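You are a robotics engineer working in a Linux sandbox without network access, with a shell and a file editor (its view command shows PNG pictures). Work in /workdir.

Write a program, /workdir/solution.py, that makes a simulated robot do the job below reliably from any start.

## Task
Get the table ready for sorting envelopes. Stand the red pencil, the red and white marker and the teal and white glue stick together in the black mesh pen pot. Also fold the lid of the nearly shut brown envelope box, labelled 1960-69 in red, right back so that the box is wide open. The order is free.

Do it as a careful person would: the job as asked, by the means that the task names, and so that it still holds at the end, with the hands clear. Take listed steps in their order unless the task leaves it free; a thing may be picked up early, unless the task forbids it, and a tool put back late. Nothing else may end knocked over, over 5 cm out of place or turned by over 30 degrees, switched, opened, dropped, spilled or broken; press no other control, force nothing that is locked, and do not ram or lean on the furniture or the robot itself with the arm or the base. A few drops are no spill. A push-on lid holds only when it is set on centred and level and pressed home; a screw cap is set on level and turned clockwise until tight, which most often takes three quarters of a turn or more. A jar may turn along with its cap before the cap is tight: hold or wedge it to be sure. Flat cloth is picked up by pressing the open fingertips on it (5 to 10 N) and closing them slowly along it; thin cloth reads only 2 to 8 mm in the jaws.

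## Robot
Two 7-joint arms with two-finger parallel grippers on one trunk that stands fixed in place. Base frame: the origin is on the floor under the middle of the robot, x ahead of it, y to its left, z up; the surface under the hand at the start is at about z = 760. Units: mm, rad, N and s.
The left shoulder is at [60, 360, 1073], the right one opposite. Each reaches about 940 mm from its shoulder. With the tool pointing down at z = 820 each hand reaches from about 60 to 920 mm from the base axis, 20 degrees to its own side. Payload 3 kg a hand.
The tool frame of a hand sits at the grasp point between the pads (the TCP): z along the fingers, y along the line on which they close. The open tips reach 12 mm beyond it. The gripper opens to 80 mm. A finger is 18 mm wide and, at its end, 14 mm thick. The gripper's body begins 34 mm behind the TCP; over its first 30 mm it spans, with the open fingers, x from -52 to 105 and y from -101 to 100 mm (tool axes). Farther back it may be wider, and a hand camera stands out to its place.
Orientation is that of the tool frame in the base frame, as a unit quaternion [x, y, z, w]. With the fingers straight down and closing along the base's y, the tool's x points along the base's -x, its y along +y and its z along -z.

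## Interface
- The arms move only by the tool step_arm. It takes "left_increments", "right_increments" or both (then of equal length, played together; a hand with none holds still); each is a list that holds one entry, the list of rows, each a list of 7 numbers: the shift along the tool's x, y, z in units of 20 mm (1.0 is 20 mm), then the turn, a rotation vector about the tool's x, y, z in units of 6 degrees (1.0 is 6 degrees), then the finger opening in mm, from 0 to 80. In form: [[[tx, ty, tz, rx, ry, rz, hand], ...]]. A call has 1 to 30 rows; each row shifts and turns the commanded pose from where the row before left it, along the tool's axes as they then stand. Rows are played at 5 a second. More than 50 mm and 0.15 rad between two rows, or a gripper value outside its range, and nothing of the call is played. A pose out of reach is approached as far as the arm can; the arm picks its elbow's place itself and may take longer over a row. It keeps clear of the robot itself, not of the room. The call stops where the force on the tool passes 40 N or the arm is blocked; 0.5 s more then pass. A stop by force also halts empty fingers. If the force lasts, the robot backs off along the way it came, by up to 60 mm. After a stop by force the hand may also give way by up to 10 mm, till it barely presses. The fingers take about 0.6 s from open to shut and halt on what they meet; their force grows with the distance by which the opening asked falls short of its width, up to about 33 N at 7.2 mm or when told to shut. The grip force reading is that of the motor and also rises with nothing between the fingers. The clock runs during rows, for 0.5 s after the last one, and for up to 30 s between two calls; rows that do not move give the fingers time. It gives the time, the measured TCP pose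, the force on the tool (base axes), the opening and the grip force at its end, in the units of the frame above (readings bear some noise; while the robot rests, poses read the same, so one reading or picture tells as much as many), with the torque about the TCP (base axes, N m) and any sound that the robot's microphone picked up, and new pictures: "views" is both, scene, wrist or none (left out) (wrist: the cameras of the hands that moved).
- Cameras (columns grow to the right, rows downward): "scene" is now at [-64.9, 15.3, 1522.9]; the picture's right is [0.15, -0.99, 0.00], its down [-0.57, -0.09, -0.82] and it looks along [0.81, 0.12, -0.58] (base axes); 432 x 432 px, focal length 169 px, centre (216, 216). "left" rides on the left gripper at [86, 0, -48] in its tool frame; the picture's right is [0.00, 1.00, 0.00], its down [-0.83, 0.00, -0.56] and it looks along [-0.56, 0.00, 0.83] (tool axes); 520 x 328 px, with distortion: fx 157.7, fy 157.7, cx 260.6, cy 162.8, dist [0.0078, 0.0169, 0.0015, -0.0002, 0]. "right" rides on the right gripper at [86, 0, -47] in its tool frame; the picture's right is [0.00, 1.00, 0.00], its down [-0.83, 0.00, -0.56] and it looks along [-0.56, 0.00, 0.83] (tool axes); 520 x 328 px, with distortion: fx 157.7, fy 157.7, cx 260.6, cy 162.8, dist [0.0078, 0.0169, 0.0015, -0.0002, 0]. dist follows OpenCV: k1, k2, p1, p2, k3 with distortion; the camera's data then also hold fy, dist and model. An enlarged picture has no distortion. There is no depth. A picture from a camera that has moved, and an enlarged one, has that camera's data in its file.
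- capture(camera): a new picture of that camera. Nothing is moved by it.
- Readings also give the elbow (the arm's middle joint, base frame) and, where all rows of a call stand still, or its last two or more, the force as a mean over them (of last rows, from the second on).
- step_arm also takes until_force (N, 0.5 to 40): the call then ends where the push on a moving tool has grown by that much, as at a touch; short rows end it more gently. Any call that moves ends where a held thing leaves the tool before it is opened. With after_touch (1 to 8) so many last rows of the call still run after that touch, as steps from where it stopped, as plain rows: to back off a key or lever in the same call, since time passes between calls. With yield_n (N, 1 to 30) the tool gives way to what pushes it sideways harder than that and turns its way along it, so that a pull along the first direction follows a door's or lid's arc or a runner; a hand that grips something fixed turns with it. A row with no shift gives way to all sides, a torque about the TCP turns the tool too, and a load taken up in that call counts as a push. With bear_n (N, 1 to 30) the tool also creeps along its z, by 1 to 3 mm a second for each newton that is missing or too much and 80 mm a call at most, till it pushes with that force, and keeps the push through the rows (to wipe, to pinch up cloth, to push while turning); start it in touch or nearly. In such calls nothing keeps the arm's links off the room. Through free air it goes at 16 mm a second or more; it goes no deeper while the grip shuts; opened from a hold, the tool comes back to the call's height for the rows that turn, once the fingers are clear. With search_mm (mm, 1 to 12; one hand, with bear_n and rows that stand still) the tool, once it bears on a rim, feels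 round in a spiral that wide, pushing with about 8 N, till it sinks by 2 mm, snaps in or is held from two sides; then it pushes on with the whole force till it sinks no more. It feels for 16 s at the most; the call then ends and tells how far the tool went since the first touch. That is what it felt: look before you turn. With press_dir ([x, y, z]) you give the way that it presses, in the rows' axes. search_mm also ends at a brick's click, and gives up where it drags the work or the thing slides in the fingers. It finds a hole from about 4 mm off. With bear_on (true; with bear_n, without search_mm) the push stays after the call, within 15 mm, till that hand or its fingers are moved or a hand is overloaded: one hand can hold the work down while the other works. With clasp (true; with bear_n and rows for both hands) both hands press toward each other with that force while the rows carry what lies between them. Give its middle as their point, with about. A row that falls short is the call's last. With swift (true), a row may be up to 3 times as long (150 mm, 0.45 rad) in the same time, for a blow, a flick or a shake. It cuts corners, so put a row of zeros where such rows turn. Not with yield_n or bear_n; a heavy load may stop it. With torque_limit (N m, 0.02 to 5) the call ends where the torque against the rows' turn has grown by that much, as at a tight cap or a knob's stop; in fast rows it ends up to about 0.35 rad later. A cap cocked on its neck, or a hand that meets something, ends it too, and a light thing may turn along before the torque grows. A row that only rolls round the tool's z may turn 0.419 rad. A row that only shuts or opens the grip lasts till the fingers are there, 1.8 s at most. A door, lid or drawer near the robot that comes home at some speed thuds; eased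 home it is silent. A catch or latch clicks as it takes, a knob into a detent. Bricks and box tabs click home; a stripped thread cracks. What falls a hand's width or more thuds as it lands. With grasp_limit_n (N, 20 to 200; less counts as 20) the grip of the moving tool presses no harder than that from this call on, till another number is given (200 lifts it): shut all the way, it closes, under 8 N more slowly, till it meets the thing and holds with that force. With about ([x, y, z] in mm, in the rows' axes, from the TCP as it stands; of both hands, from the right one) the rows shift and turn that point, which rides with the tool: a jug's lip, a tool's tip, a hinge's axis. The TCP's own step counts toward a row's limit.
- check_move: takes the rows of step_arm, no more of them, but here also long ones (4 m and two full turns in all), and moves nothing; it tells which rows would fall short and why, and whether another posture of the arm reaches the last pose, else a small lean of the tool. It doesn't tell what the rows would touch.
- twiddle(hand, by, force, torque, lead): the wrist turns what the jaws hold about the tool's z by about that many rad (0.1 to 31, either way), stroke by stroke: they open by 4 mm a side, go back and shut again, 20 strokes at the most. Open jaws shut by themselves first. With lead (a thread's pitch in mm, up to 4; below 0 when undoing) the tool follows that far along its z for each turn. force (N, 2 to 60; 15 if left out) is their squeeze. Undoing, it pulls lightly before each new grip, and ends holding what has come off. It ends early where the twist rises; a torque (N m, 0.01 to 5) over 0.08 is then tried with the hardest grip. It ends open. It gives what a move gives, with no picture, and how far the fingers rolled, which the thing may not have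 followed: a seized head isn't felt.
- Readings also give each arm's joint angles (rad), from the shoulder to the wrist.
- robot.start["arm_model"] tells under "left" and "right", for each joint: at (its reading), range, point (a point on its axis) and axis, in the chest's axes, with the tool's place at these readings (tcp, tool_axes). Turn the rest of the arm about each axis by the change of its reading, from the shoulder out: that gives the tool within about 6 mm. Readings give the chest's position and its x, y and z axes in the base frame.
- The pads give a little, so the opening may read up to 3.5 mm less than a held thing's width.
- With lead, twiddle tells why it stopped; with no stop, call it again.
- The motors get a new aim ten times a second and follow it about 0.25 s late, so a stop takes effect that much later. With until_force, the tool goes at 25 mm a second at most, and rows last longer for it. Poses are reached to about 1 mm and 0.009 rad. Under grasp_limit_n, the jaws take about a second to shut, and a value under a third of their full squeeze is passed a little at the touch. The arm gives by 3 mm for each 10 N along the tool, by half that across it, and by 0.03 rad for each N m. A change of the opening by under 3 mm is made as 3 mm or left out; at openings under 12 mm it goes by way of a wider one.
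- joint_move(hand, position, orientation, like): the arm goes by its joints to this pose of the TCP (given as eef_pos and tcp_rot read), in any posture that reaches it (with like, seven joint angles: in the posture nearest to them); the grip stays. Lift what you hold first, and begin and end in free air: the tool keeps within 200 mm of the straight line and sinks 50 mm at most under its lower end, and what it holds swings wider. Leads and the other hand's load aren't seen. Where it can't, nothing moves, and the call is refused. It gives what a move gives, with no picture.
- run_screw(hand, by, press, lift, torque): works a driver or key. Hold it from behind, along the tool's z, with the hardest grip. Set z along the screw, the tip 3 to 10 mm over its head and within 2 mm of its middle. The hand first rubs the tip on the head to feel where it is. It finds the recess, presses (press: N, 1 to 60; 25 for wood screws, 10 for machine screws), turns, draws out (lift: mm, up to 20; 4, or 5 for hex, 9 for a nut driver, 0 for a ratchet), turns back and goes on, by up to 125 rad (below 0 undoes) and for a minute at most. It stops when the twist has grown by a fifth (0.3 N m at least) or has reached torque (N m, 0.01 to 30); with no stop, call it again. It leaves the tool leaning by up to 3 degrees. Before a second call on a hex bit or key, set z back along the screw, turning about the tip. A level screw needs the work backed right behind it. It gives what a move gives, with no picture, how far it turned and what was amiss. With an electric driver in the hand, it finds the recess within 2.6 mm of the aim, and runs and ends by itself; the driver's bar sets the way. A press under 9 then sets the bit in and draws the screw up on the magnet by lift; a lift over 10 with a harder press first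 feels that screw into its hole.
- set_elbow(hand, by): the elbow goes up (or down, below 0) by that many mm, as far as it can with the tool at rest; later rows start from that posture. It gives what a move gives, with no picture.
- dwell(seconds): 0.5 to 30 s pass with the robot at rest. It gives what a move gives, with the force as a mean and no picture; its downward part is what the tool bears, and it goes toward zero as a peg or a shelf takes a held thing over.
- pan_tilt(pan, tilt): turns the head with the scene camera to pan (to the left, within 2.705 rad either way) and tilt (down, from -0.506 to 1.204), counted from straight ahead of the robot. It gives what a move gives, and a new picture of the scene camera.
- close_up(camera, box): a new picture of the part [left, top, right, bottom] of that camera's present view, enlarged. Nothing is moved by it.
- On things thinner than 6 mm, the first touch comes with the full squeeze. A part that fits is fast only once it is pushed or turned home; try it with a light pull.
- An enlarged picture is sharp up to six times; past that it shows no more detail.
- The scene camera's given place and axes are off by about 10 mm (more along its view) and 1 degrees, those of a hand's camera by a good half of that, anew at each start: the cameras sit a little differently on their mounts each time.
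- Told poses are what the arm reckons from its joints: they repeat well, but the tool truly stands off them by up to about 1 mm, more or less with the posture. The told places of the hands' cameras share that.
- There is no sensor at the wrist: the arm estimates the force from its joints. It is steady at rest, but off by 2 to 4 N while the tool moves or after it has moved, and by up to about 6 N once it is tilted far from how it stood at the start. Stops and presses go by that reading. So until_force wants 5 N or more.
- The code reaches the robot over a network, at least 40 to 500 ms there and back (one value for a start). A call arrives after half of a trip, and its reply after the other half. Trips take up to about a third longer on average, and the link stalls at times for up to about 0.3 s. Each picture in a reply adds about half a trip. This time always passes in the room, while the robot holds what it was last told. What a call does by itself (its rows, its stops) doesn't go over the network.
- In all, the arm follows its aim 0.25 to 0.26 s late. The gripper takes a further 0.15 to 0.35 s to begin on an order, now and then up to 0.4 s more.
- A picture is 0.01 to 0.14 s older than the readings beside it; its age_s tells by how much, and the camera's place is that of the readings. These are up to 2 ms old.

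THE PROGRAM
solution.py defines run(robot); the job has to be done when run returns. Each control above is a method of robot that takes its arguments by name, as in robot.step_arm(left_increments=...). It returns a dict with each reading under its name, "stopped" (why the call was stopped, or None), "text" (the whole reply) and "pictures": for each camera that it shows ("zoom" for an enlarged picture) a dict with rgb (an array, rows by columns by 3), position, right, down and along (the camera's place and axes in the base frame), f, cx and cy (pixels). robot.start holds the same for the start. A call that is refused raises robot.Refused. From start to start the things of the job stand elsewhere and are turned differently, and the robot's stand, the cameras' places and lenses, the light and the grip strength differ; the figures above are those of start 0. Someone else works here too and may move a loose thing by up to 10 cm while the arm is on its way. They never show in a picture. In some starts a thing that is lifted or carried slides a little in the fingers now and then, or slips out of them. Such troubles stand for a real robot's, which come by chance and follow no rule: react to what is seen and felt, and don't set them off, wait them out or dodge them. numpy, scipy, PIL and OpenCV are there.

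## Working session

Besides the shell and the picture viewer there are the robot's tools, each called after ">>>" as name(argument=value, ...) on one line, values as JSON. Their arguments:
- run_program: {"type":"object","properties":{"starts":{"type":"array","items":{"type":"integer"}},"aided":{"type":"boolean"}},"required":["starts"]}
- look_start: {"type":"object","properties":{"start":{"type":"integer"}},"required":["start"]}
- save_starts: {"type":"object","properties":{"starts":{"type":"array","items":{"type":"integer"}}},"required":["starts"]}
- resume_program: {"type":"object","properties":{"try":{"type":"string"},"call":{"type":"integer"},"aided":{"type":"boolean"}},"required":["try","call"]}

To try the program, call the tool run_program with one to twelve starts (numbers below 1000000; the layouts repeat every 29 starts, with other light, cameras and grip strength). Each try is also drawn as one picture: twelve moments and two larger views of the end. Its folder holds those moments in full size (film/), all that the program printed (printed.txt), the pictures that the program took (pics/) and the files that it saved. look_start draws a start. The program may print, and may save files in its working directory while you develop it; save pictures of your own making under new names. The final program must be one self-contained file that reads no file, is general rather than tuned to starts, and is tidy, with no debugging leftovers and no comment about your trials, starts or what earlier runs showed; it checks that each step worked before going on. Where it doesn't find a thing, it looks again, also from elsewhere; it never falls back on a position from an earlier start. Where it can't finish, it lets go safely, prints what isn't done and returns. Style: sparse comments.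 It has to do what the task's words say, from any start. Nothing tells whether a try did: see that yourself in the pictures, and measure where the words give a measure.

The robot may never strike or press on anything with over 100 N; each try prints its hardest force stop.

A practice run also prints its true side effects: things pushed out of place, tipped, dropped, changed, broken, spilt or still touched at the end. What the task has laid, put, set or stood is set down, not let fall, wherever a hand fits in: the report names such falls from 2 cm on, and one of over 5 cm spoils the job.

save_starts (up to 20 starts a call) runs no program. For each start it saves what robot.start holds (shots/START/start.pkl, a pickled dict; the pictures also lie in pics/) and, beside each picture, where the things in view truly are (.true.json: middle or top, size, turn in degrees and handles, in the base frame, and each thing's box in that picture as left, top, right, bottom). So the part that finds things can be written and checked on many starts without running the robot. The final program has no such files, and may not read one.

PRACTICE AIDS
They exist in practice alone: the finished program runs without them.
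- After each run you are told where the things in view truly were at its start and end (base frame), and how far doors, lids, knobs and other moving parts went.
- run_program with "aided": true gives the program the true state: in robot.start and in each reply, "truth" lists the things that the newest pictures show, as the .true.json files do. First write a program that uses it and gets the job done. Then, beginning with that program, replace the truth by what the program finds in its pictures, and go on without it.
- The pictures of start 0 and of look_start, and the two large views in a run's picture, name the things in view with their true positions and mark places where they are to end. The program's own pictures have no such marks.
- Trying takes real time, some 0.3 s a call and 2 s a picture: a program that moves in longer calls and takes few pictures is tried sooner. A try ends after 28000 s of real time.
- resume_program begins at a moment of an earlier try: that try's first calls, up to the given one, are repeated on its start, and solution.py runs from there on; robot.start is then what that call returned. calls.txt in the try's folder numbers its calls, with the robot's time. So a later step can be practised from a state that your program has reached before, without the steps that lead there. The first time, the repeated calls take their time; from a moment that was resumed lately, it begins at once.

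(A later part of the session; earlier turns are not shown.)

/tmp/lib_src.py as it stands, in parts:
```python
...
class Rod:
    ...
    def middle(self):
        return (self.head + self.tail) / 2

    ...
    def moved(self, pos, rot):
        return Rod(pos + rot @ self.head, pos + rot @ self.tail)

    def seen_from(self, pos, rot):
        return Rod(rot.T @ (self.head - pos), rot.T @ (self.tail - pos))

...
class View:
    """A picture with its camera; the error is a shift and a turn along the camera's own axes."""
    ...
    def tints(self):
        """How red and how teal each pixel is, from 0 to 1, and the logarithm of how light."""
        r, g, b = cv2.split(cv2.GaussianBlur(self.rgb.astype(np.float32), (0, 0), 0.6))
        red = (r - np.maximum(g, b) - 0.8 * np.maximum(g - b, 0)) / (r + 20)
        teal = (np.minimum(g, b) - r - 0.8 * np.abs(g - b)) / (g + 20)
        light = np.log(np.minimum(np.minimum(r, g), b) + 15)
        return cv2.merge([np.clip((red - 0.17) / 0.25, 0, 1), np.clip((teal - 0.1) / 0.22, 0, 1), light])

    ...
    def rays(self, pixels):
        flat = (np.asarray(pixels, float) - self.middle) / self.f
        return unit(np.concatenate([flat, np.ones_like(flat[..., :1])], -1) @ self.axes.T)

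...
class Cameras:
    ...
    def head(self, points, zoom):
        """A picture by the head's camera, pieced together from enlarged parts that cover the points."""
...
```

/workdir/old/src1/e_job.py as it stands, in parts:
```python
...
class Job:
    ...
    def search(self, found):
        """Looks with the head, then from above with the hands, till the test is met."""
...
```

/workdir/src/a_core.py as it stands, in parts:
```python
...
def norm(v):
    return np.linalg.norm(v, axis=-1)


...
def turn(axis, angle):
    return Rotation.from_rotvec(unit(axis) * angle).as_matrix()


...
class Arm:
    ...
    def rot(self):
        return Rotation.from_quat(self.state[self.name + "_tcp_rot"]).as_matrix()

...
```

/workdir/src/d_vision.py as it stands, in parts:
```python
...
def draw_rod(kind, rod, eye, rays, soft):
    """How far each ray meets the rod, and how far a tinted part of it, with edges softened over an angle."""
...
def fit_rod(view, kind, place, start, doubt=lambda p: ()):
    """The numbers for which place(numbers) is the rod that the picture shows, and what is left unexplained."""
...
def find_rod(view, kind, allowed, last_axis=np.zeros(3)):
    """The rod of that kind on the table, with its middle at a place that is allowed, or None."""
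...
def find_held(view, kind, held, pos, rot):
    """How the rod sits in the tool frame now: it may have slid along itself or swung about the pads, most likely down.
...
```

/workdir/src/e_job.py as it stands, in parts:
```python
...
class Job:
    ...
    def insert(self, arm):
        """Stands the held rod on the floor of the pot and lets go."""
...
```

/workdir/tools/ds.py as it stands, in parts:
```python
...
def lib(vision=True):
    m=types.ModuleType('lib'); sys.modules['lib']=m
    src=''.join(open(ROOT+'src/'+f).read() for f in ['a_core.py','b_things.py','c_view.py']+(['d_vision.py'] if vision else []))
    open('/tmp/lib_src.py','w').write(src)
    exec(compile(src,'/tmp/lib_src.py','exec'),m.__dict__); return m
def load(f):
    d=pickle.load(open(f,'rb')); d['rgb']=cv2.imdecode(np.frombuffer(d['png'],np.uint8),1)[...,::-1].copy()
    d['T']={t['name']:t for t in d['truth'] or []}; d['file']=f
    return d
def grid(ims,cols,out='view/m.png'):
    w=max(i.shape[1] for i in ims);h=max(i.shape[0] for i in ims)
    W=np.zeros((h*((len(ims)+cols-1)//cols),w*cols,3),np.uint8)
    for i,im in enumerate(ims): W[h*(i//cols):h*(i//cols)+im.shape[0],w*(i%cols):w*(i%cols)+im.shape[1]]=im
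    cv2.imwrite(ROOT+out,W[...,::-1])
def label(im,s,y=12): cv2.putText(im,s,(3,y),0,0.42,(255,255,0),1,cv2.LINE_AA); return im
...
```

```bash
cd /workdir; ls runs/019_start45 | head -120; cat runs/019_start45/printed.txt; cat tools/lg.py tools/trk.py tools/pm.py
```

```text
calls.txt
film
film.png
log.pk
notes.pk
p000_left_.pkl
p000_right_.pkl
p000_scene_.pkl
p005_left_calibrate.pkl
p007_left_calibrate.pkl
p009_left_calibrate.pkl
p011_left_calibrate.pkl
p013_left_calibrate.pkl
p015_left_calibrate.pkl
p020_right_calibrate.pkl
p022_right_calibrate.pkl
p024_right_calibrate.pkl
p026_right_calibrate.pkl
p028_right_calibrate.pkl
p030_right_calibrate.pkl
p033_scene_survey.pkl
p034_scene_z_survey.pkl
p035_scene_z_survey.pkl
p036_scene_z_survey.pkl
p039_right_z_measurebox.pkl
p043_right_z_inspectpot.pkl
p048_left_z_locate-glue.pkl
p052_left_z_lookagain-glue.pkl
p054_left_z_lookagain-glue.pkl
p056_left_z_lookagain-glue.pkl
p060_left_z_checkhold.pkl
p062_left_z_insert.pkl
p066_left_z_insert.pkl
p067_left_z_checkhold.pkl
p070_left_z_checkhold.pkl
p083_right_z_inspectpot.pkl
p086_right_z_locate-glue.pkl
p092_left_z_lookagain-glue.pkl
p094_left_z_lookagain-glue.pkl
p096_left_z_lookagain-glue.pkl
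p107_right_z_inspectpot.pkl
p110_right_z_locate-glue.pkl
p114_right_z_lookagain-glue.pkl
p116_right_z_lookagain-glue.pkl
p118_right_z_lookagain-glue.pkl
p123_right_z_checkhold.pkl
p125_right_z_insert.pkl
p136_left_z_inspectpot.pkl
p141_right_z_measurebox.pkl
p163_scene_checklid.pkl
p164_scene_z_checklid.pkl
p167_right_z_locate-marker.pkl
p173_left_z_lookagain-marker.pkl
p175_left_z_lookagain-marker.pkl
p177_left_z_lookagain-marker.pkl
p188_right_z_inspectpot.pkl
p191_right_z_locate-marker.pkl
p195_right_z_lookagain-marker.pkl
p197_right_z_lookagain-marker.pkl
p198_right_z_lookagain-marker.pkl
p204_right_z_lookagain-marker.pkl
p206_right_z_lookagain-marker.pkl
p208_right_z_lookagain-marker.pkl
p214_right_z_checkhold.pkl
p216_right_z_insert.pkl
p229_left_z_inspectpot.pkl
p232_left_z_locate-pencil.pkl
p238_right_z_lookagain-pencil.pkl
p240_right_z_lookagain-pencil.pkl
p242_right_z_lookagain-pencil.pkl
p247_right_z_checkhold.pkl
p249_right_z_insert.pkl
p262_left_z_inspectpot.pkl
pics
printed.txt
solution.py
[48] glue l [584. 248.] 0 
[60] slid [12, 7]
the pen pot is not where it was
[66] setdown
[67] slid [-40, 13]
[70] slid [-11, 7]
[86] glue l [506. -94.] 44 
the left arm: stopped in row 13 (left hand): the held thing left the tool
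[100] setdown
[110] glue r [ 487. -174.] 44 
[167] mark l [436. -66.] 44 
the left arm: stopped in row 6 (left hand): the held thing left the tool
[181] setdown
[191] mark r [479. -85.] 44 
[199] mark r [ 444. -149.] 44 
[232] penc r [397. 164.] 44 
Done.
real 491 cpu 18 calls 264
# lg.py rundir from to : call log
import sys,pickle,numpy as np
sys.path.insert(0,'tools')
from scipy.spatial.transform import Rotation as R
np.set_printoptions(precision=2,suppress=True,linewidth=220)
log=pickle.load(open(sys.argv[1]+'/log.pk','rb')); a,b=int(sys.argv[2]),int(sys.argv[3])
prev=None
for n,name,kw,s,tr,stop,tag in log:
    if a<=n<=b:
        out=f"{n} {s['time_s']:.0f}s {name} [{tag}] "+' '.join(f'{k}={np.round(v,2).tolist() if not isinstance(v,str) else v}' for k,v in kw.items() if k in('until_force','position','hand','like'))
        for arm in('left','right'):
            if prev is None or n==a or np.abs(np.subtract(prev[arm+'_joint angles'],s[arm+'_joint angles'])).max()>0.003 or abs(prev[arm+'_finger_gap']-s[arm+'_finger_gap'])>0.5:
                r=R.from_quat(s[arm+'_tcp_rot']).as_matrix(); az,t=np.degrees([np.arctan2(r[0,1],-r[1,1]),np.arctan2(r[2,0],-r[2,2])])
                out+=f"\n      {arm[0]} {np.round(s[arm+'_eef_pos']).astype(int).tolist()} az{az:.0f} t{t:.0f} gap{s[arm+'_finger_gap']} q{np.round(s[arm+'_joint angles'],2).tolist()} F{np.round(s[arm+'_wrist_force']).astype(int).tolist()}"
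        print(out,stop[:70] if stop else '')
    prev=s
# track of true places through a run: trk.py rundir [names]
import sys,glob,pickle,numpy as np
last={}
names=sys.argv[2:] or ['glue stick','marker pen','pencil','pen pot','sixties envelope box lid']
for f in sorted(glob.glob(sys.argv[1]+'/p*.pkl')):
    d=pickle.load(open(f,'rb')); out=[]
    for t in d['truth'] or []:
        if t['name'] in names:
            c=np.array(t['centre'])
            if t['name'] not in last or np.linalg.norm(c-last[t['name']])>2.5: out.append(f"{t['name'].split()[0] if 'pot' not in t['name'] else 'pot'} {c.astype(int).tolist()} y{t.get('yaw')} t{t.get('tilt')} {t.get('now','')}"); last[t['name']]=c
    if out: print(f.split('/')[-1][:-4],d['state']['time_s'],'; '.join(out))
# montage of pickled pictures: pm.py cols scale files...
import sys,pickle,cv2,numpy as np
cols,sc=int(sys.argv[1]),float(sys.argv[2])
ims=[]
for f in sys.argv[3:]:
    if f.endswith('.pkl'):
        d=pickle.load(open(f,'rb')); im=cv2.imdecode(np.frombuffer(d['png'],np.uint8),1)
    else: im=cv2.imread(f)
    im=cv2.resize(im,None,fx=sc,fy=sc,interpolation=cv2.INTER_CUBIC if sc>1 else cv2.INTER_AREA)
    p=f.split('/')
    cv2.putText(im,(p[1][4:] if len(p)>2 else '')+' '+p[-1][:-4],(3,12),0,0.42,(0,255,255),1,cv2.LINE_AA); ims.append(im)
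w=max(i.shape[1] for i in ims);h=max(i.shape[0] for i in ims)
W=np.zeros((h*((len(ims)+cols-1)//cols),w*cols,3),np.uint8)
for i,im in enumerate(ims): W[h*(i//cols):h*(i//cols)+im.shape[0],w*(i%cols):w*(i%cols)+im.shape[1]]=im
cv2.imwrite('view/m.png',W)
```

```bash
cd /workdir; python tools/trk.py runs/019_start45 | head -20; python tools/lg.py runs/019_start45 55 82; R=runs/019_start45; python tools/pm.py 3 1 $R/p056* $R/p060* $R/p062* $R/p066* $R/p067* $R/p070*
```

```text
p000_left_ 0.0 glue [584, 248, 808] y117.0 t0 ; pot [349, -34, 809] y100.0 t0 ; marker [455, -7, 769] y97.0 t0 ; pencil [466, 162, 764] y-35.0 t0 ; sixties [839, 35, 907] yNone tNone 18.2
p060_left_z_checkhold 101.3 glue [459, 44, 809] y127.0 t2 ; marker [449, -11, 769] y104.0 t18 ; pencil [448, 132, 764] y-32.0 t54 
p062_left_z_insert 104.5 glue [382, -32, 916] y127.0 t20 ; marker [421, -19, 769] y107.0 t179 
p066_left_z_insert 111.6 glue [409, -34, 943] y107.0 t68 ; pot [338, -33, 809] y97.0 t0 
p070_left_z_checkhold 117.3 glue [506, -157, 835] y30.0 t44 
p083_right_z_inspectpot 137.8 glue [506, -131, 773] y0.0 t90 
p107_right_z_inspectpot 179.7 glue [482, -210, 773] y-8.0 t90 
p123_right_z_checkhold 201.3 glue [389, -127, 823] y62.0 t46 
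p125_right_z_insert 204.9 glue [328, -23, 925] y69.0 t7 
p136_left_z_inspectpot 226.4 glue [324, -19, 812] y65.0 t0 
p163_scene_checklid 288.3 sixties [839, 253, 894] yNone tNone 180.1
p188_right_z_inspectpot 330.4 marker [460, -40, 769] y112.0 t179 
p197_right_z_lookagain-marker 344.6 marker [421, -106, 769] y116.0 t144 
p214_right_z_checkhold 371.1 marker [440, -120, 833] y-28.0 t126 
p216_right_z_insert 374.7 marker [349, -43, 943] y47.0 t90 
p229_left_z_inspectpot 398.2 marker [355, -51, 832] y112.0 t81 
p247_right_z_checkhold 426.4 pencil [383, 58, 845] y-16.0 t56 
p249_right_z_insert 430.4 pencil [326, -46, 966] y-104.0 t90 
p262_left_z_inspectpot 454.9 pencil [318, -56, 849] y50.0 t82 
55 96s step_arm [closeon-glue] until_force=7
      l [584, 248, 843] az-180 t-0 gap65.1 q[0.32, 0.35, -0.1, 2.28, 0.07, 0.52, 0.16] F[2, -1, -1]
      r [300, -680, 1201] az-180 t0 gap80.0 q[-0.89, -0.5, -0.03, 2.24, -0.02, 1.41, -0.92] F[-1, 1, 1] 
56 96s close_up [lookagain-glue]  
57 98s step_arm [closeon-glue] 
      l [584, 248, 843] az-180 t-0 gap24.1 q[0.32, 0.35, -0.1, 2.28, 0.07, 0.52, 0.16] F[2, -1, -1] 
58 98s check_move [carry]  
59 101s step_arm [carry] 
      l [450, 44, 864] az180 t-0 gap23.1 q[0.63, 0.23, 0.05, 2.39, -0.03, 0.52, 0.7] F[0, 1, 2] 
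60 101s close_up [checkhold]  
61 104s step_arm [comeover] 
      l [356, -33, 966] az-180 t-19 gap23.1 q[0.74, -0.07, 0.22, 2.5, -0.49, 0.56, 1.37] F[2, 0, -2] 
62 104s close_up [insert]  
63 109s step_arm [insert] until_force=6.0
      l [355, -34, 892] az-180 t-19 gap23.1 q[0.73, 0.11, 0.2, 2.5, -0.76, 0.43, 1.62] F[0, 0, 0] stopped in row 17 (left hand): the force on the tool changed by as muc
64 110s step_arm [insert] 
      l [355, -33, 965] az180 t-19 gap23.1 q[0.73, -0.07, 0.23, 2.51, -0.48, 0.56, 1.35] F[0, 1, -2] 
65 112s step_arm [comeover] 
      l [355, -34, 966] az-180 t-19 gap23.1 q[0.73, -0.07, 0.24, 2.5, -0.5, 0.58, 1.38] F[0, -1, -2] 
66 112s close_up [insert]  
67 112s close_up [checkhold]  
68 112s check_move [carry]  
69 117s step_arm [carry] 
      l [505, -116, 877] az90 t-0 gap23.1 q[0.35, 0.62, 0.52, 1.8, -0.4, 0.82, -0.5] F[1, 0, -1] 
70 117s close_up [checkhold]  
71 120s step_arm [comeover] 
      l [504, -90, 853] az90 t-15 gap23.1 q[0.16, 0.61, 0.61, 2.03, -0.31, 0.45, -0.66] F[1, 0, -1] 
72 121s step_arm [setdown] until_force=6.0
      l [504, -91, 843] az90 t-15 gap23.1 q[0.17, 0.63, 0.6, 2.03, -0.32, 0.43, -0.65] F[0, 0, -2] 
73 123s step_arm [setdown] until_force=6.0
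      l [506, -92, 834] az90 t-15 gap23.1 q[0.18, 0.65, 0.58, 2.02, -0.33, 0.42, -0.65] F[1, 0, -2] 
74 124s step_arm [setdown] 
      l [506, -92, 834] az90 t-15 gap43.0 q[0.18, 0.65, 0.58, 2.02, -0.33, 0.42, -0.65] F[1, 0, -2] 
75 126s step_arm [setdown] 
      l [505, -84, 873] az90 t-15 gap43.0 q[0.11, 0.56, 0.65, 2.05, -0.27, 0.48, -0.69] F[0, 0, -2] 
76 128s step_arm [setdown] 
      l [505, -83, 1000] az90 t-15 gap43.0 q[-0.04, 0.34, 0.83, 2.01, -0.08, 0.72, -0.78] F[2, 0, -2] 
77 128s step_arm [recover] 
      l [505, -76, 1023] az90 t-15 gap43.0 q[-0.08, 0.28, 0.86, 2.0, -0.03, 0.77, -0.81] F[1, 0, -2] 
78 129s step_arm [recover] 
      l [506, -76, 1061] az90 t-15 gap43.0 q[-0.1, 0.23, 0.88, 1.96, 0.02, 0.86, -0.83] F[0, 0, -2] 
79 132s joint_move [recover] hand=left position=[300.0, 680.0, 1200.0] like=[-0.88, -0.5, -0.04, 2.24, -0.02, 1.4, -0.91]
      l [299, 680, 1200] az-180 t-0 gap43.0 q[-0.89, -0.51, -0.03, 2.24, -0.01, 1.4, -0.92] F[0, -1, 0] 
80 133s step_arm [recover] 
      l [301, 680, 1200] az180 t0 gap43.0 q[-0.89, -0.5, -0.03, 2.24, -0.01, 1.4, -0.91] F[0, 0, -1] 
81 137s joint_move [inspectpot] hand=right position=[327.76, 4.71, 1073.42] like=[1.14, -0.09, 0.0, 2.17, -0.48, 1.45, -0.8]
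      r [328, 5, 1074] az-60 t34 gap80.0 q[1.03, -0.09, 0.11, 2.17, -0.48, 1.44, -0.81] F[1, 0, 0] 
82 138s step_arm [inspectpot]  
```

View /workdir/view/m.png

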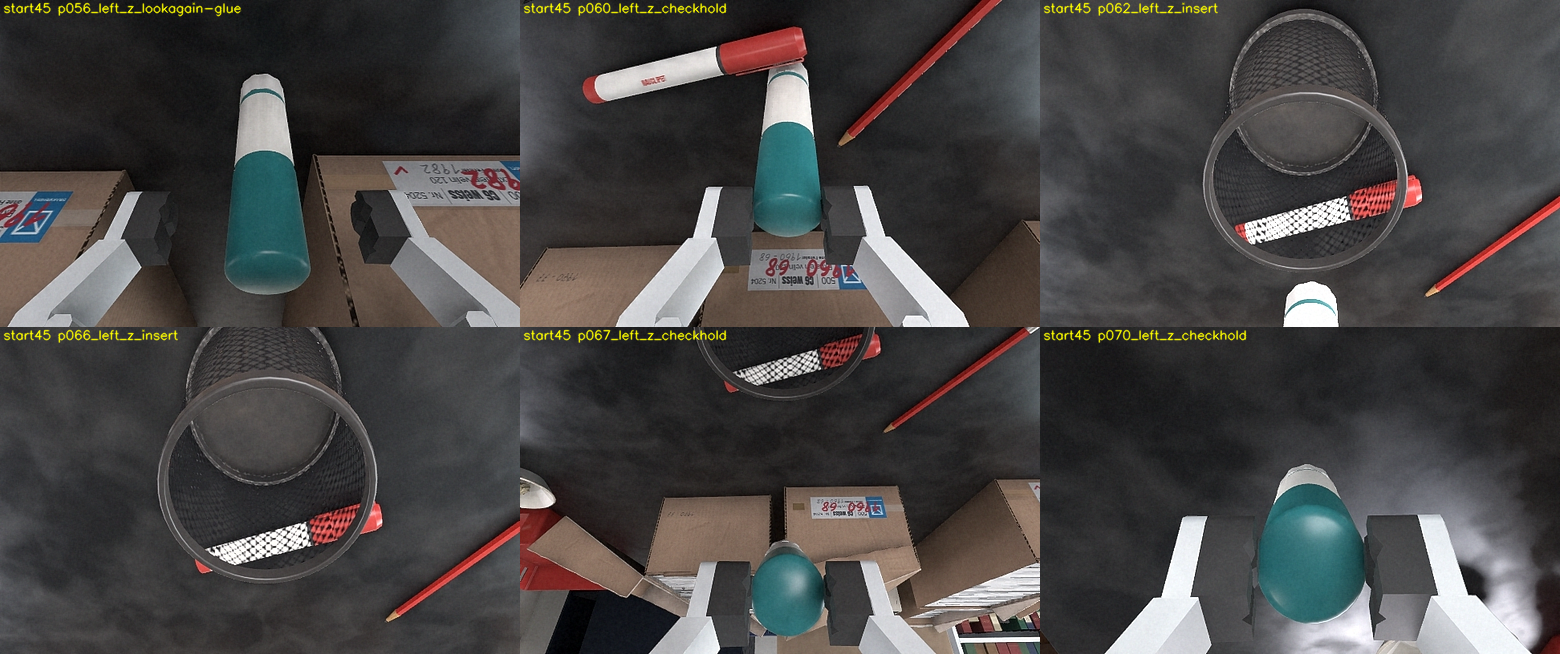

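```bash
cd /workdir; cat tools/th2.py; ls tools runs | head -150 | tr '\n' ' '; ls runs/*/p*checkhold* | wc -l; nproc
```

```text
# find_held on the has_slid pictures of new runs
import sys,time,re; sys.path.insert(0,'tools')
from ds import *
np.set_printoptions(precision=1,suppress=True,linewidth=200)
L=lib()
K={'glue':(L.GLUE,'glue stick'),'marker':(L.MARKER,'marker pen'),'pencil':(L.PENCIL,'pencil')}
def pose(s,c): return np.array(s[c+'_eef_pos']),L.Rotation.from_quat(s[c+'_tcp_rot']).as_matrix()
out=[]; sim={}
for r in sys.argv[1:]:
    log={e[0]:e for e in pickle.load(open(r+'/log.pk','rb'))}; held=None
    for f in sorted(glob.glob(f'{r}/p*.pkl')):
        if 'z_lookagain' in f: last=f; held=None
        if 'z_hasslid' not in f: continue
        if held is None:
            k=last.split('-')[-1][:-4]; kind,name=K[k]; d=load(last)
            if name not in d['T']: continue
            c=np.array(d['T'][name]['centre']);  rod=L.find_rod(L.View(d,d['err'][d['cam']]),kind,lambda p,m:(np.abs(p-c)[:,:2]<30+m).all(1))
            if rod is None: print('no rod',last); continue
            n=int(re.search(r'/p(\d+)',last)[1])
            while (n not in log or log[n][3][d['cam']+'_finger_gap']>2*kind.radius+5) and n<max(log): n+=1
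            held=rod.seen_from(*pose(log[n][3],d['cam'])); held.head[1]=held.tail[1]=0
        d=load(f); v=L.View(d,d['err'][d['cam']]); pos,rot=pose(d['state'],d['cam'])
        if d['state'][d['cam']+'_finger_gap']<2 or name not in d['T']: continue
        tc=rot.T@(np.array(d['T'][name]['centre'])-pos)
        h=L.find_held(v,kind,held,pos,rot)
        e=lambda h:np.linalg.norm((h.middle-tc)[[0,2]])
        if e(held)<3:
            for j,prior in enumerate([held.moved(-15*L.unit(held.middle),np.eye(3)),held.moved(0,L.turn(L.Y,.2))]):
                I=L.INFO; sim.setdefault((k,j),[]).append(L.find_held(v,kind,prior,pos,rot).apart(held)); L.INFO=I
        out.append(L.INFO[-1] if e(held)<3 else 0)
        if h is not held or e(held)>3.5 or L.INFO[-1]>2: print(f[5:],k,'z %.0f err now %.1f nominal %.1f'%(pos[2],e(h),e(held)),np.array(L.INFO))
print(len(out),np.sort(out)[-8:])

for k,a in sim.items(): print(k,len(a),np.percentile(a,[50,80,100]))
runs: 002_start1 004_start0 005_start0 006_start0 007_start0 008_start9 009_start0 010_start0 011_start0 012_start1 012_start13 012_start15 012_start2 012_start26 012_start4 013_start10 013_start11 013_start12 013_start2 013_start20 013_start25 013_start3 013_start5 013_start6 013_start7 013_start8 013_start9 014_start0 015_start1 015_start10 015_start2 015_start20 015_start25 015_start3 015_start4 015_start5 015_start6 015_start7 015_start8 015_start9 016_start14 016_start16 016_start17 016_start18 016_start19 016_start20 016_start21 016_start22 016_start25 016_start6 016_start8 016_start9 017_start11 017_start12 017_start13 017_start15 017_start2 017_start22 017_start23 017_start24 017_start26 017_start27 017_start28 017_start7 018_start0 018_start1 018_start10 018_start19 018_start23 018_start24 018_start27 018_start28 018_start3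 018_start4 018_start5 018_start8 019_start40 019_start41 019_start42 019_start43 019_start44 019_start45 019_start46 019_start47 019_start48 019_start49 019_start50 019_start51  tools: ds.py ed.py geo.py k1.py k2.py lg.py mk.sh mont.py pm.py slips.py tab.py tbox.py tboxavg.py tcal.py tcol.py tfing.py tfol.py th2.py theld.py tin.py tin2.py tla.py tplan.py tpot.py tprof.py tpush.py tring.py trk.py trod.py tsurv.py 362
2
```

```bash
cd /workdir; cat tools/ds.py; cat > tools/mkheld.py <<'E'
# collects the hold pictures with the nominal hold and the true middle in the tool frame
import sys,time,re; sys.path.insert(0,'tools')
from ds import *
L=lib()
K={'glue':(L.GLUE,'glue stick'),'marker':(L.MARKER,'marker pen'),'pencil':(L.PENCIL,'pencil')}
def pose(s,c): return np.array(s[c+'_eef_pos']),L.Rotation.from_quat(s[c+'_tcp_rot']).as_matrix()
out=[]
for r in sys.argv[1:]:
    if not os.path.exists(r+'/log.pk'): continue
    log={e[0]:e for e in pickle.load(open(r+'/log.pk','rb'))}; held=None
    for f in sorted(glob.glob(f'{r}/p*.pkl')):
        if 'z_lookagain' in f: last=f; held=None; bad=False
        if 'z_checkhold' not in f or bad: continue
        if held is None:
            k=last.split('-')[-1][:-4]; kind,name=K[k]; d=load(last)
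            if name not in d['T']: bad=True; continue
            c=np.array(d['T'][name]['centre']);  rod=L.find_rod(L.View(d,d['err'][d['cam']]),kind,lambda p,m:(np.abs(p-c)[:,:2]<30+m).all(1))
            if rod is None: print('no rod',last); bad=True; continue
            n=int(re.search(r'/p(\d+)',last)[1])
            while (n not in log or log[n][3][d['cam']+'_finger_gap']>2*kind.radius+5) and n<max(log): n+=1
            held=rod.seen_from(*pose(log[n][3],d['cam'])); held.head[1]=held.tail[1]=0
        d=load(f); pos,rot=pose(d['state'],d['cam'])
        if d['state'][d['cam']+'_finger_gap']<2 or name not in d['T']: continue
        tc=rot.T@(np.array(d['T'][name]['centre'])-pos)
        out.append(dict(f=f,k=k,head=held.head,tail=held.tail,pos=pos,rot=rot,tc=tc,T=d['T'][name]))
pickle.dump(out,open('held.pk','wb')); print(len(out))
E
sed -i '1a import os' tools/mkheld.py; time python tools/mkheld.py runs/01[5-9]*
```

```text
# dataset helpers
import sys,glob,pickle,cv2,numpy as np,os,types
ROOT='/workdir/'
def lib(vision=True):
    m=types.ModuleType('lib'); sys.modules['lib']=m
    src=''.join(open(ROOT+'src/'+f).read() for f in ['a_core.py','b_things.py','c_view.py']+(['d_vision.py'] if vision else []))
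    open('/tmp/lib_src.py','w').write(src)
    exec(compile(src,'/tmp/lib_src.py','exec'),m.__dict__); return m
def load(f):
    d=pickle.load(open(f,'rb')); d['rgb']=cv2.imdecode(np.frombuffer(d['png'],np.uint8),1)[...,::-1].copy()
    d['T']={t['name']:t for t in d['truth'] or []}; d['file']=f
    return d
def grid(ims,cols,out='view/m.png'):
    w=max(i.shape[1] for i in ims);h=max(i.shape[0] for i in ims)
    W=np.zeros((h*((len(ims)+cols-1)//cols),w*cols,3),np.uint8)
    for i,im in enumerate(ims): W[h*(i//cols):h*(i//cols)+im.shape[0],w*(i%cols):w*(i%cols)+im.shape[1]]=im
    cv2.imwrite(ROOT+out,W[...,::-1])
def label(im,s,y=12): cv2.putText(im,s,(3,y),0,0.42,(255,255,0),1,cv2.LINE_AA); return im
class Replay:
    """plays back a head() call from saved files"""
    def __init__(s,files): s.files=list(files); s.start=None
    def _n(s,k): d=load(s.files.pop(0)); s.last=d; s.T={**getattr(s,'T',{}),**d['T']}; return {'pictures':{k:d}}
    def pan_tilt(s,**k): return s._n('scene')
    def close_up(s,**k): return s._n('zoom')
def stitched(L,files,zoom=560):
    ds=[load(f) for f in files]; view=L.View(ds[0]); parts=ds[1:]
    b=np.array([d['box'] for d in parts]); low=b[:,:2].min(0); span=b[:,2:].max(0)-low
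    scale=zoom/view.f; whole=np.zeros((*np.round(span*scale).astype(int)[::-1],3),np.uint8); middle=(view.middle-low)*scale
    for d in parts:
        part=L.View(d); k=zoom/part.f
        warp=np.column_stack([k*np.eye(2),middle-0.5-k*(part.middle-0.5)])
        cv2.warpAffine(part.rgb,warp,whole.shape[1::-1],whole,borderMode=cv2.BORDER_TRANSPARENT)
    view.rgb,view.f,view.middle,view.size=whole,zoom,middle,np.array(whole.shape[1::-1])
    T={}
    for d in ds: T.update(d['T'])
    return view,T
def heads(run,tag):
    """groups of files of each head() call with that tag"""
    out=[]
    for f in sorted(glob.glob(f'{run}/p*_scene*_{tag}*.pkl')):
        if '_z_' in f: out[-1].append(f)
        else: out.append([f])
    return out
184
real	0m32.103s
user	1m2.580s
sys	0m0.644s
```

```bash
cd /workdir; cat > tools/th3.py <<'E'
import sys,time; sys.path.insert(0,'tools')
from ds import *
np.set_printoptions(precision=1,suppress=True,linewidth=200)
L=lib()
K={'glue':L.GLUE,'marker':L.MARKER,'pencil':L.PENCIL}
E={}; t0=time.time()
for s in pickle.load(open('held.pk','rb')):
    if len(sys.argv)>1 and s['k'] not in sys.argv[1:]: continue
    d=load(s['f']); v=L.View(d,d['err'][d['cam']]); held=L.Rod(s['head'],s['tail']); kind=K[s['k']]
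    h=L.find_held(v,kind,held,s['pos'],s['rot'])
    e=lambda h:np.linalg.norm((h.middle-s['tc'])[[0,2]])
    dd=s['tc']-held.middle; sl=dd@held.axis; sw=np.degrees(np.cross(held.middle,dd)[1]/(held.middle@held.middle))
    got=(np.degrees(np.arcsin(np.cross(held.axis,h.axis)[1])),L.norm(h.middle)-L.norm(held.middle))
    E.setdefault(s['k'],[]).append((e(h),e(held)))
    if h is not held and e(held)>2.5 or e(h)>3.5: print(s['f'][5:-14],s['k'][:4],'err %.1f nominal %.1f'%(e(h),e(held)),'true slide %.0f swing %.0f'%(sl,sw),'got swing,out',np.array(got),'axis',(s['rot']@held.axis)[2].round(2),'tilt',s['T'].get('tilt'))
for k,a in E.items(): print(k,len(a),np.percentile(np.array(a),[50,80,90,100],axis=0).T.round(1).tolist())
print(time.time()-t0)
E
python tools/th3.py
```

```text
016_start21/p118_right_z mark err 2.3 nominal 2.7 true slide 3 swing 1 got swing,out [-2.  2.] axis -0.7 tilt 44
016_start8/p125_left_z mark err 1.0 nominal 3.0 true slide -1 swing -3 got swing,out [-4.  1.] axis -0.7 tilt 44
016_start9/p148_left_z penc err 3.6 nominal 3.6 true slide 4 swing -0 got swing,out [0. 0.] axis 0.69 tilt 44
017_start12/p148_left_z penc err 4.6 nominal 4.6 true slide 5 swing -1 got swing,out [0. 0.] axis 0.44 tilt 26
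017_start2/p063_left_z glue err 4.2 nominal 18.8 true slide 19 swing -8 got swing,out [ 1.  16.9] axis -1.0 tilt 7
017_start2/p119_left_z mark err 4.3 nominal 4.3 true slide -4 swing -2 got swing,out [0. 0.] axis -0.69 tilt 42
017_start26/p058_right_z glue err 3.8 nominal 6.6 true slide -1 swing 10 got swing,out [ 6.  -2.9] axis -0.91 tilt 25
017_start26/p111_right_z mark err 4.2 nominal 4.2 true slide -4 swing 2 got swing,out [0. 0.] axis 0.57 tilt 35
017_start27/p061_left_z glue err 5.1 nominal 5.1 true slide 1 swing 8 got swing,out [0. 0.] axis -0.91 tilt 25
017_start28/p067_left_z glue err 5.4 nominal 19.8 true slide 20 swing -5 got swing,out [ 0. 15.] axis -1.0 tilt 0
017_start28/p261_left_z penc err 11.8 nominal 3.5 true slide 3 swing 1 got swing,out [-9.   2.9] axis 0.99 tilt 90
017_start28/p295_left_z penc err 3.9 nominal 4.2 true slide 3 swing -3 got swing,out [-3.  1.] axis 0.69 tilt 50
017_start28/p301_left_z penc err 3.6 nominal 3.6 true slide 3 swing -2 got swing,out [0. 0.] axis 0.99 tilt 90
017_start28/p304_left_z penc err 2.8 nominal 2.8 true slide 3 swing -1 got swing,out [-1.  0.] axis 0.7 tilt 49
017_start28/p335_left_z penc err 6.2 nominal 6.2 true slide 6 swing -1 got swing,out [0. 0.] axis 0.44 tilt 35
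018_start4/p061_left_z glue err 3.6 nominal 3.6 true slide -0 swing 6 got swing,out [0. 0.] axis -0.91 tilt 25
019_start40/p058_right_z glue err 5.3 nominal 18.9 true slide 18 swing -6 got swing,out [ 0. 15.] axis -1.0 tilt 8
019_start41/p239_left_z penc err 1.8 nominal 13.0 true slide -1 swing -12 got swing,out [-13.    5.9] axis 0.44 tilt 34
019_start44/p074_left_z glue err 2.6 nominal 20.1 true slide 20 swing -1 got swing,out [ 0.  18.9] axis -0.91 tilt 22
019_start45/p060_left_z glue err 23.5 nominal 22.7 true slide 20 swing -17 got swing,out [12.  7.] axis -1.0 tilt 2
019_start45/p067_left_z glue err 20.8 nominal 44.5 true slide 5 swing -74 got swing,out [-28.  19.] axis -0.94 tilt 68
019_start45/p070_left_z glue err 37.8 nominal 42.0 true slide 8 swing -69 got swing,out [-18.  -9.] axis -1.0 tilt 44
019_start47/p062_right_z glue err 2.4 nominal 19.5 true slide 19 swing -3 got swing,out [-5. 18.] axis -1.0 tilt 11
019_start47/p169_right_z penc err 3.1 nominal 16.6 true slide 5 swing -15 got swing,out [-16.    2.9] axis 0.7 tilt 68
019_start48/p124_right_z mark err 4.0 nominal 2.3 true slide 2 swing 1 got swing,out [-4.   3.9] axis -0.44 tilt 26
019_start48/p153_right_z penc err 4.7 nominal 2.4 true slide 2 swing -0 got swing,out [-2.  2.] axis 0.7 tilt 44
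019_start50/p147_left_z penc err 3.7 nominal 3.7 true slide 4 swing -1 got swing,out [0. 0.] axis 0.69 tilt 44
glue 54 [[1.4, 2.4, 4.8, 37.8], [1.4, 2.9, 19.3, 44.5]]
marker 52 [[1.1, 1.8, 2.3, 4.3], [1.1, 1.7, 2.3, 4.3]]
pencil 78 [[1.8, 2.9, 3.4, 11.8], [1.8, 2.8, 3.5, 16.6]]
37.80104970932007
```

```bash
cd /workdir; cat > tools/th4.py <<'E'
import sys,time; sys.path.insert(0,'tools')
from ds import *
np.set_printoptions(precision=1,suppress=True,linewidth=200)
L=lib()
K={'glue':L.GLUE,'marker':L.MARKER,'pencil':L.PENCIL}
E={}; t0=time.time(); ims=[]
for s in pickle.load(open('held.pk','rb')):
    if len(sys.argv)>1 and s['k'] not in sys.argv[1:]: continue
    d=load(s['f']); v=L.View(d,d['err'][d['cam']]); held=L.Rod(s['head'],s['tail']); kind=K[s['k']]
    pos,rot=s['pos'],s['rot']
    h=L.find_held(v,kind,held,pos,rot)
    e=lambda h:np.linalg.norm((h.middle-s['tc'])[[0,2]])
    def sit(p): return h.moved([p[0],p[3],p[1]],L.turn(L.Y,np.radians(p[2])))
    p,left=L.fit_rod(v,kind,lambda p:sit(p).moved(pos,rot),[0,0,0,0],lambda p:p*[.03,.03,.03,.3])
    g=sit(p)
    tilt=lambda h:np.degrees(np.arccos(abs((rot@h.axis)[2])))
    tt=s['T'].get('tilt'); tt=min(tt,180-tt)
    E.setdefault(s['k'],[]).append((e(g),e(h),e(held),abs(tilt(g)-tt),abs(tilt(h)-tt)))
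    if e(held)>4.5 or e(g)>4:
        print(s['f'][5:-14],s['k'][:4],'fit %.1f line %.1f nominal %.1f'%(e(g),e(h),e(held)),p,'left %.1f'%left,'tilt true',tt,'fit %.0f line %.0f'%(tilt(g),tilt(h)))
for k,a in E.items(): print(k,len(a),np.percentile(np.array(a),[50,80,90,100],axis=0).T.round(1).tolist())
print(time.time()-t0)
E
python tools/th4.py glue
```

```text
016_start17/p060_left_z glue fit 5.6 line 1.7 nominal 1.7 [-5.2  5.1  0.6 -0.1] left 49.8 tilt true 1 fit 0 line 0
016_start18/p065_right_z glue fit 7.8 line 2.5 nominal 2.5 [-2.6  5.4 -0.3 -0.2] left 56.2 tilt true 1 fit 0 line 0
016_start20/p088_right_z glue fit 7.3 line 0.9 nominal 0.9 [ 9.4 -9.5 -9.3 -1. ] left 38.5 tilt true 46 fit 37 line 46
016_start21/p063_left_z glue fit 5.9 line 0.7 nominal 0.7 [-5.2  4.3  0.3  0.8] left 58.2 tilt true 1 fit 0 line 0
016_start8/p060_left_z glue fit 6.6 line 0.8 nominal 0.8 [-3.   5.7 -0.1  0.6] left 59.3 tilt true 1 fit 1 line 1
016_start9/p063_left_z glue fit 4.8 line 1.6 nominal 1.6 [-5.1  3.2  0.9 -1. ] left 55.7 tilt true 0 fit 1 line 0
017_start11/p062_right_z glue fit 4.8 line 0.6 nominal 0.6 [-2.3  4.7  0.  -0.1] left 54.0 tilt true 0 fit 0 line 0
017_start12/p065_right_z glue fit 5.1 line 2.0 nominal 2.0 [-4.6  4.6  1.3 -0.1] left 56.4 tilt true 0 fit 1 line 0
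017_start13/p062_right_z glue fit 4.3 line 0.7 nominal 0.7 [-2.2  2.7 -0.3 -0. ] left 48.1 tilt true 1 fit 1 line 0
017_start2/p063_left_z glue fit 3.5 line 4.2 nominal 18.8 [ 3.6  5.  -9.8  0.3] left 50.3 tilt true 7 fit 9 line 1
017_start26/p058_right_z glue fit 5.7 line 3.8 nominal 6.6 [-0.6  1.3 -2.3 -1.1] left 47.8 tilt true 25 fit 29 line 31
017_start27/p061_left_z glue fit 2.4 line 5.1 nominal 5.1 [ 1.2  0.1  2.8 -1. ] left 34.3 tilt true 25 fit 27 line 25
017_start28/p067_left_z glue fit 4.2 line 5.4 nominal 19.8 [-4.3  8.2 -0.8  0.1] left 25.7 tilt true 0 fit 1 line 0
017_start7/p060_left_z glue fit 4.5 line 0.5 nominal 0.5 [-2.1  4.3  0.2 -0.5] left 24.4 tilt true 0 fit 0 line 0
018_start10/p065_right_z glue fit 5.9 line 1.0 nominal 1.0 [-5.5  4.4  1.7  0.6] left 47.0 tilt true 0 fit 2 line 0
018_start23/p058_right_z glue fit 5.6 line 2.3 nominal 2.3 [-2.4  2.9 -0.2  0.8] left 47.2 tilt true 0 fit 0 line 0
018_start24/p058_right_z glue fit 5.6 line 0.1 nominal 0.1 [-4.1  4.3  0.8 -0.8] left 47.8 tilt true 1 fit 1 line 1
018_start8/p060_left_z glue fit 8.1 line 0.7 nominal 0.7 [-5.2  6.3  1.5  0.6] left 55.9 tilt true 0 fit 2 line 0
019_start40/p058_right_z glue fit 12.2 line 5.3 nominal 18.9 [ -2.1  13.3 -12.6  -1.2] left 87.8 tilt true 8 fit 13 line 0
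019_start44/p074_left_z glue fit 4.3 line 2.6 nominal 20.1 [-2.5  6.  -0.3  0.1] left 28.4 tilt true 22 fit 25 line 25
019_start45/p060_left_z glue fit 4.4 line 23.5 nominal 22.7 [ -7.2  17.  -19.8   0.6] left 20.3 tilt true 2 fit 8 line 12
019_start45/p067_left_z glue fit 1.9 line 20.8 nominal 44.5 [ -4.2   6.1 -22.8   0.1] left 40.5 tilt true 68 fit 70 line 47
019_start45/p070_left_z glue fit 3.3 line 37.8 nominal 42.0 [-23.7  26.3 -24.1   0.3] left 48.0 tilt true 44 fit 42 line 18
019_start46/p058_right_z glue fit 5.2 line 0.6 nominal 0.6 [-2.7  4.2  0.5 -0.5] left 43.8 tilt true 0 fit 1 line 0
019_start47/p062_right_z glue fit 10.8 line 2.4 nominal 19.5 [ 0.8  9.2 -9.1 -2.6] left 90.9 tilt true 11 fit 14 line 5
019_start49/p062_right_z glue fit 9.9 line 0.3 nominal 0.3 [-7.1  6.9 -0.3 -0.9] left 62.4 tilt true 1 fit 1 line 0
glue 54 [[3.5, 5.6, 7.1, 12.2], [1.4, 2.4, 4.8, 37.8], [1.4, 2.9, 19.3, 44.5], [0.7, 2.4, 4.1, 8.9], [0.4, 0.8, 5.9, 26.0]]
20.58013129234314
```

```bash
cd /workdir; cat > tools/th5.py <<'E'
import sys,time; sys.path.insert(0,'tools')
from ds import *
np.set_printoptions(precision=1,suppress=True,linewidth=200)
L=lib()
K={'glue':L.GLUE,'marker':L.MARKER,'pencil':L.PENCIL}
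ims=[]
for s in pickle.load(open('held.pk','rb')):
    if not any(a in s['f'] for a in sys.argv[1:]): continue
    d=load(s['f']); v=L.View(d,d['err'][d['cam']]); held=L.Rod(s['head'],s['tail']); kind=K[s['k']]
    pos,rot=s['pos'],s['rot']
    h=L.find_held(v,kind,held,pos,rot)
    def sit(p): return h.moved([p[0],p[3],p[1]],L.turn(L.Y,np.radians(p[2])))
    p,left=L.fit_rod(v,kind,lambda p:sit(p).moved(pos,rot),[0,0,0,0],lambda p:p*[.03,.03,.03,.3])
    im=v.rgb.copy(); H,W=im.shape[:2]
    px=np.mgrid[:W,:H].reshape(2,-1).T
    true=held.moved(s['tc']-held.middle,np.eye(3))
    for rod,col in ((sit(p),(255,255,0)),(true,(255,0,255))):
        c,t=L.draw_rod(kind,rod.moved(pos,rot),v.centre,v.rays(px+.5),1/v.f)
        for m in (c,t):
            m=(m.reshape(W,H).T>.5).astype(np.uint8); im[(m-cv2.erode(m,np.ones((3,3),np.uint8),borderValue=1))>0]=col
    ims+=[label(im,s['f'][5:]),(np.nan_to_num(v.tints[...,[1,1,1]])*255).astype(np.uint8)]
grid(ims,4)
E
python tools/th5.py 019_start40/p058 019_start47/p062 018_start8/p060 019_start45/p060
```

```text
(no output)
```

View /workdir/view/m.png

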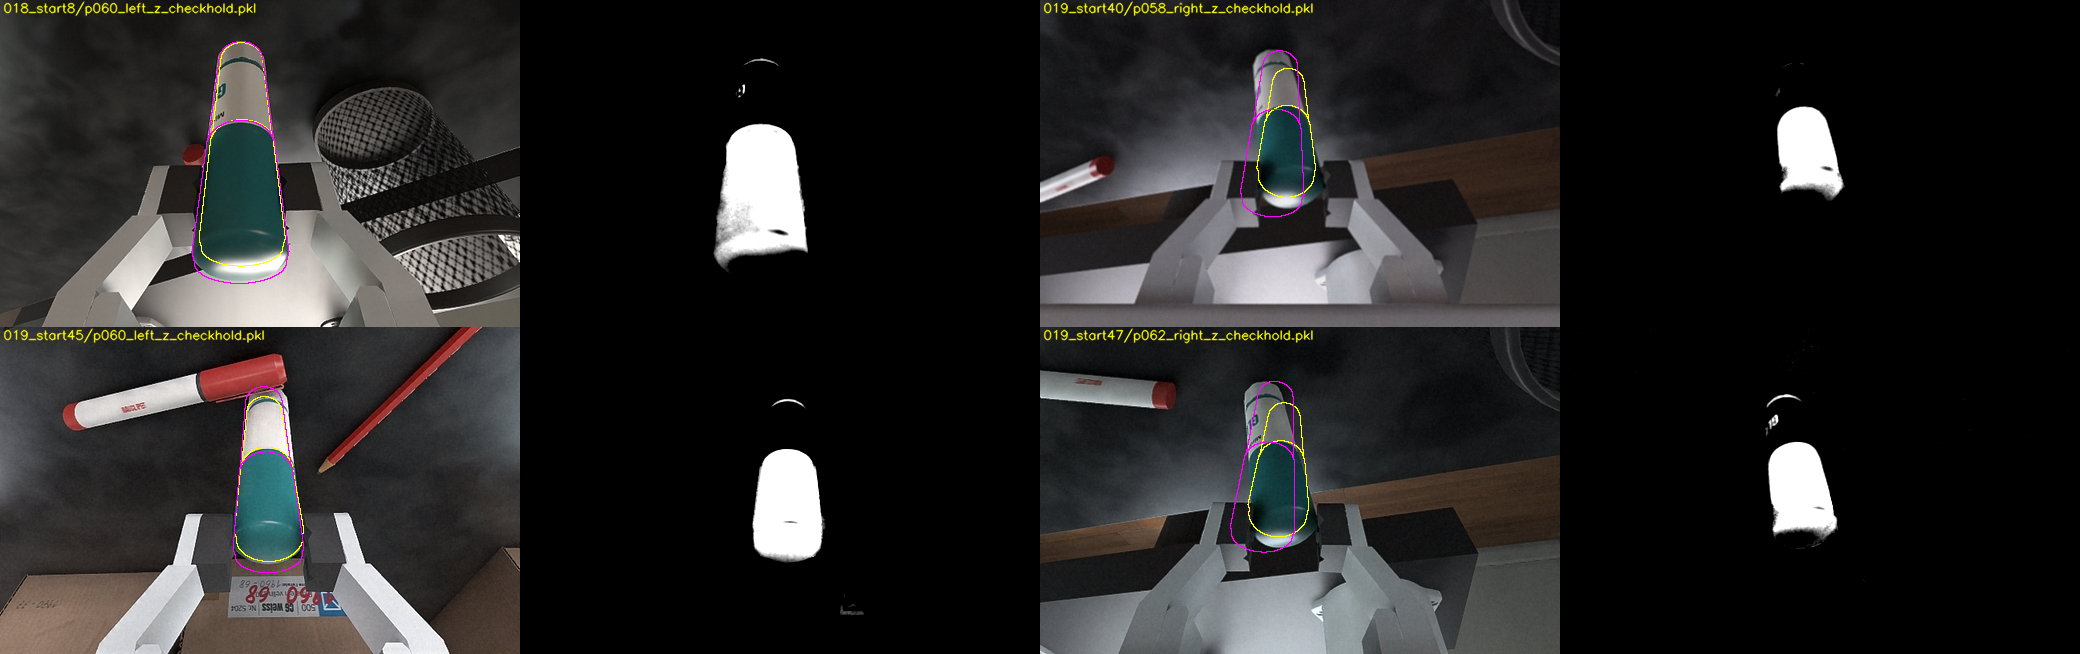

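```bash
cd /workdir; cat runs/019_start44/printed.txt; python tools/trk.py runs/019_start44 'glue stick' 'pen pot'; cat tools/tla.py; python tools/tla.py runs/019_start44/p0[4-9]*lookagain*; python tools/pm.py 4 0.9 runs/019_start44/p0[4-7]*lo*
```

```text
[48] glue l [394. 359.] -25 
[57] glue l [387. 357.] -25 
[62] glue l [396. 358.] -25 
[74] slid [0, 19]
[116] mark l [295. -88.] 44 
[151] penc l [393.  96.] 44 
Done.
real 343 cpu 13 calls 179
p000_left_ 0.0 glue [395, 358, 808] y3.0 t0 ; pot [576, -11, 809] y-89.0 t0 
p074_left_z_checkhold 115.6 glue [522, 91, 810] y166.0 t22 
p076_left_z_insert 118.8 glue [592, -10, 919] y169.0 t8 
p085_left_z_inspectpot 133.9 glue [599, -7, 812] y169.0 t0 
# look_again replay: tla.py files
import sys,time; sys.path.insert(0,'tools')
from ds import *
np.set_printoptions(precision=2,suppress=True,linewidth=200)
L=lib(); L.DEBUG=True
K={'glue':(L.GLUE,'glue stick'),'marker':(L.MARKER,'marker pen'),'pencil':(L.PENCIL,'pencil')}
for f in sys.argv[1:]:
    d=load(f); kind,name=K[f[:-4].split('-')[-1]]; t=d['T'][name]; c=np.array(t['centre']); v=L.View(d,d['err'][d['cam']])
    print(f[5:],c,t['yaw'])
    L.find_rod(v,kind,lambda p,m:L.norm((p-c)[:,:2])<30+m)
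    true=L.lying(kind,[c[0],c[1],t['yaw']+180]); n,left=L.fit_rod(v,kind,L.partial(L.lying,kind),[c[0],c[1],t['yaw']+180]); r=L.lying(kind,n)
    print('     from truth',n,'left %.1f score %.2f'%(left,L.rod_scores(v,kind,r.head[None],r.axis[None])[0]))
019_start44/p052_left_z_lookagain-glue.pkl [395. 358. 808.] 3.0
    glue stick [373.3 355.9 772.4] [0.99 0.12 0.  ] coarse 0.58 fine 0.22 left 106.3
    glue stick [395.8 357.1 808.5] [ 0.  0. -1.] coarse 0.93 fine 0.89 left 40.2
     from truth [378.7  357.41 182.93] left 347.8 score -0.42
019_start44/p054_left_z_lookagain-glue.pkl [395. 358. 808.] 3.0
    glue stick [356.5 359.1 772.4] [1.   0.02 0.  ] coarse 0.76 fine 0.00 left 89.3
    glue stick [394.4 356.8 808.5] [ 0.  0. -1.] coarse 0.93 fine 0.95 left 59.7
     from truth [376.56 359.03 181.04] left 298.0 score -0.06
019_start44/p056_left_z_lookagain-glue.pkl [395. 358. 808.] 3.0
    glue stick [359.9 338.1 772.4] [-0.84 -0.54  0.  ] coarse 0.48 fine 0.00 left 259.4
    glue stick [387.4 356.7 808.5] [ 0.  0. -1.] coarse 0.69 fine 0.64 left 103.1
     from truth [373.55 364.21 175.1 ] left 268.1 score 0.16
019_start44/p062_left_z_lookagain-glue.pkl [395. 358. 808.] 3.0
    glue stick [381.1 349.6 772.4] [0.73 0.69 0.  ] coarse 0.56 fine 0.20 left 114.4
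    glue stick [395.9 357.7 808.5] [ 0.  0. -1.] coarse 0.93 fine 0.88 left 23.8
     from truth [411.08 360.56 198.84] left 308.2 score 0.12
019_start44/p065_left_z_lookagain-glue.pkl [395. 358. 808.] 3.0
    glue stick [378.7 347.2 772.4] [0.81 0.59 0.  ] coarse 0.57 fine 0.21 left 106.0
    glue stick [396.1 357.6 808.5] [ 0.  0. -1.] coarse 0.93 fine 0.86 left 25.9
     from truth [382.57 349.63 196.48] left 333.7 score -0.23
019_start44/p067_left_z_lookagain-glue.pkl [395. 358. 808.] 3.0
    glue stick [361.8 341.1 772.4] [0.89 0.45 0.  ] coarse 0.76 fine 0.00 left 81.9
    glue stick [395.6 357.1 808.5] [ 0.  0. -1.] coarse 0.97 fine 0.97 left 31.4
     from truth [380.79 349.16 196.6 ] left 294.7 score 0.06
019_start44/p069_left_z_lookagain-glue.pkl [395. 358. 808.] 3.0
    glue stick [358.6 341.3 772.4] [-0.89 -0.47  0.  ] coarse 0.57 fine 0.00 left 248.9
    glue stick [392.7 355.6 808.5] [ 0.  0. -1.] coarse 0.99 fine 0.92 left 38.7
     from truth [379.07 348.56 196.81] left 268.1 score 0.54
```

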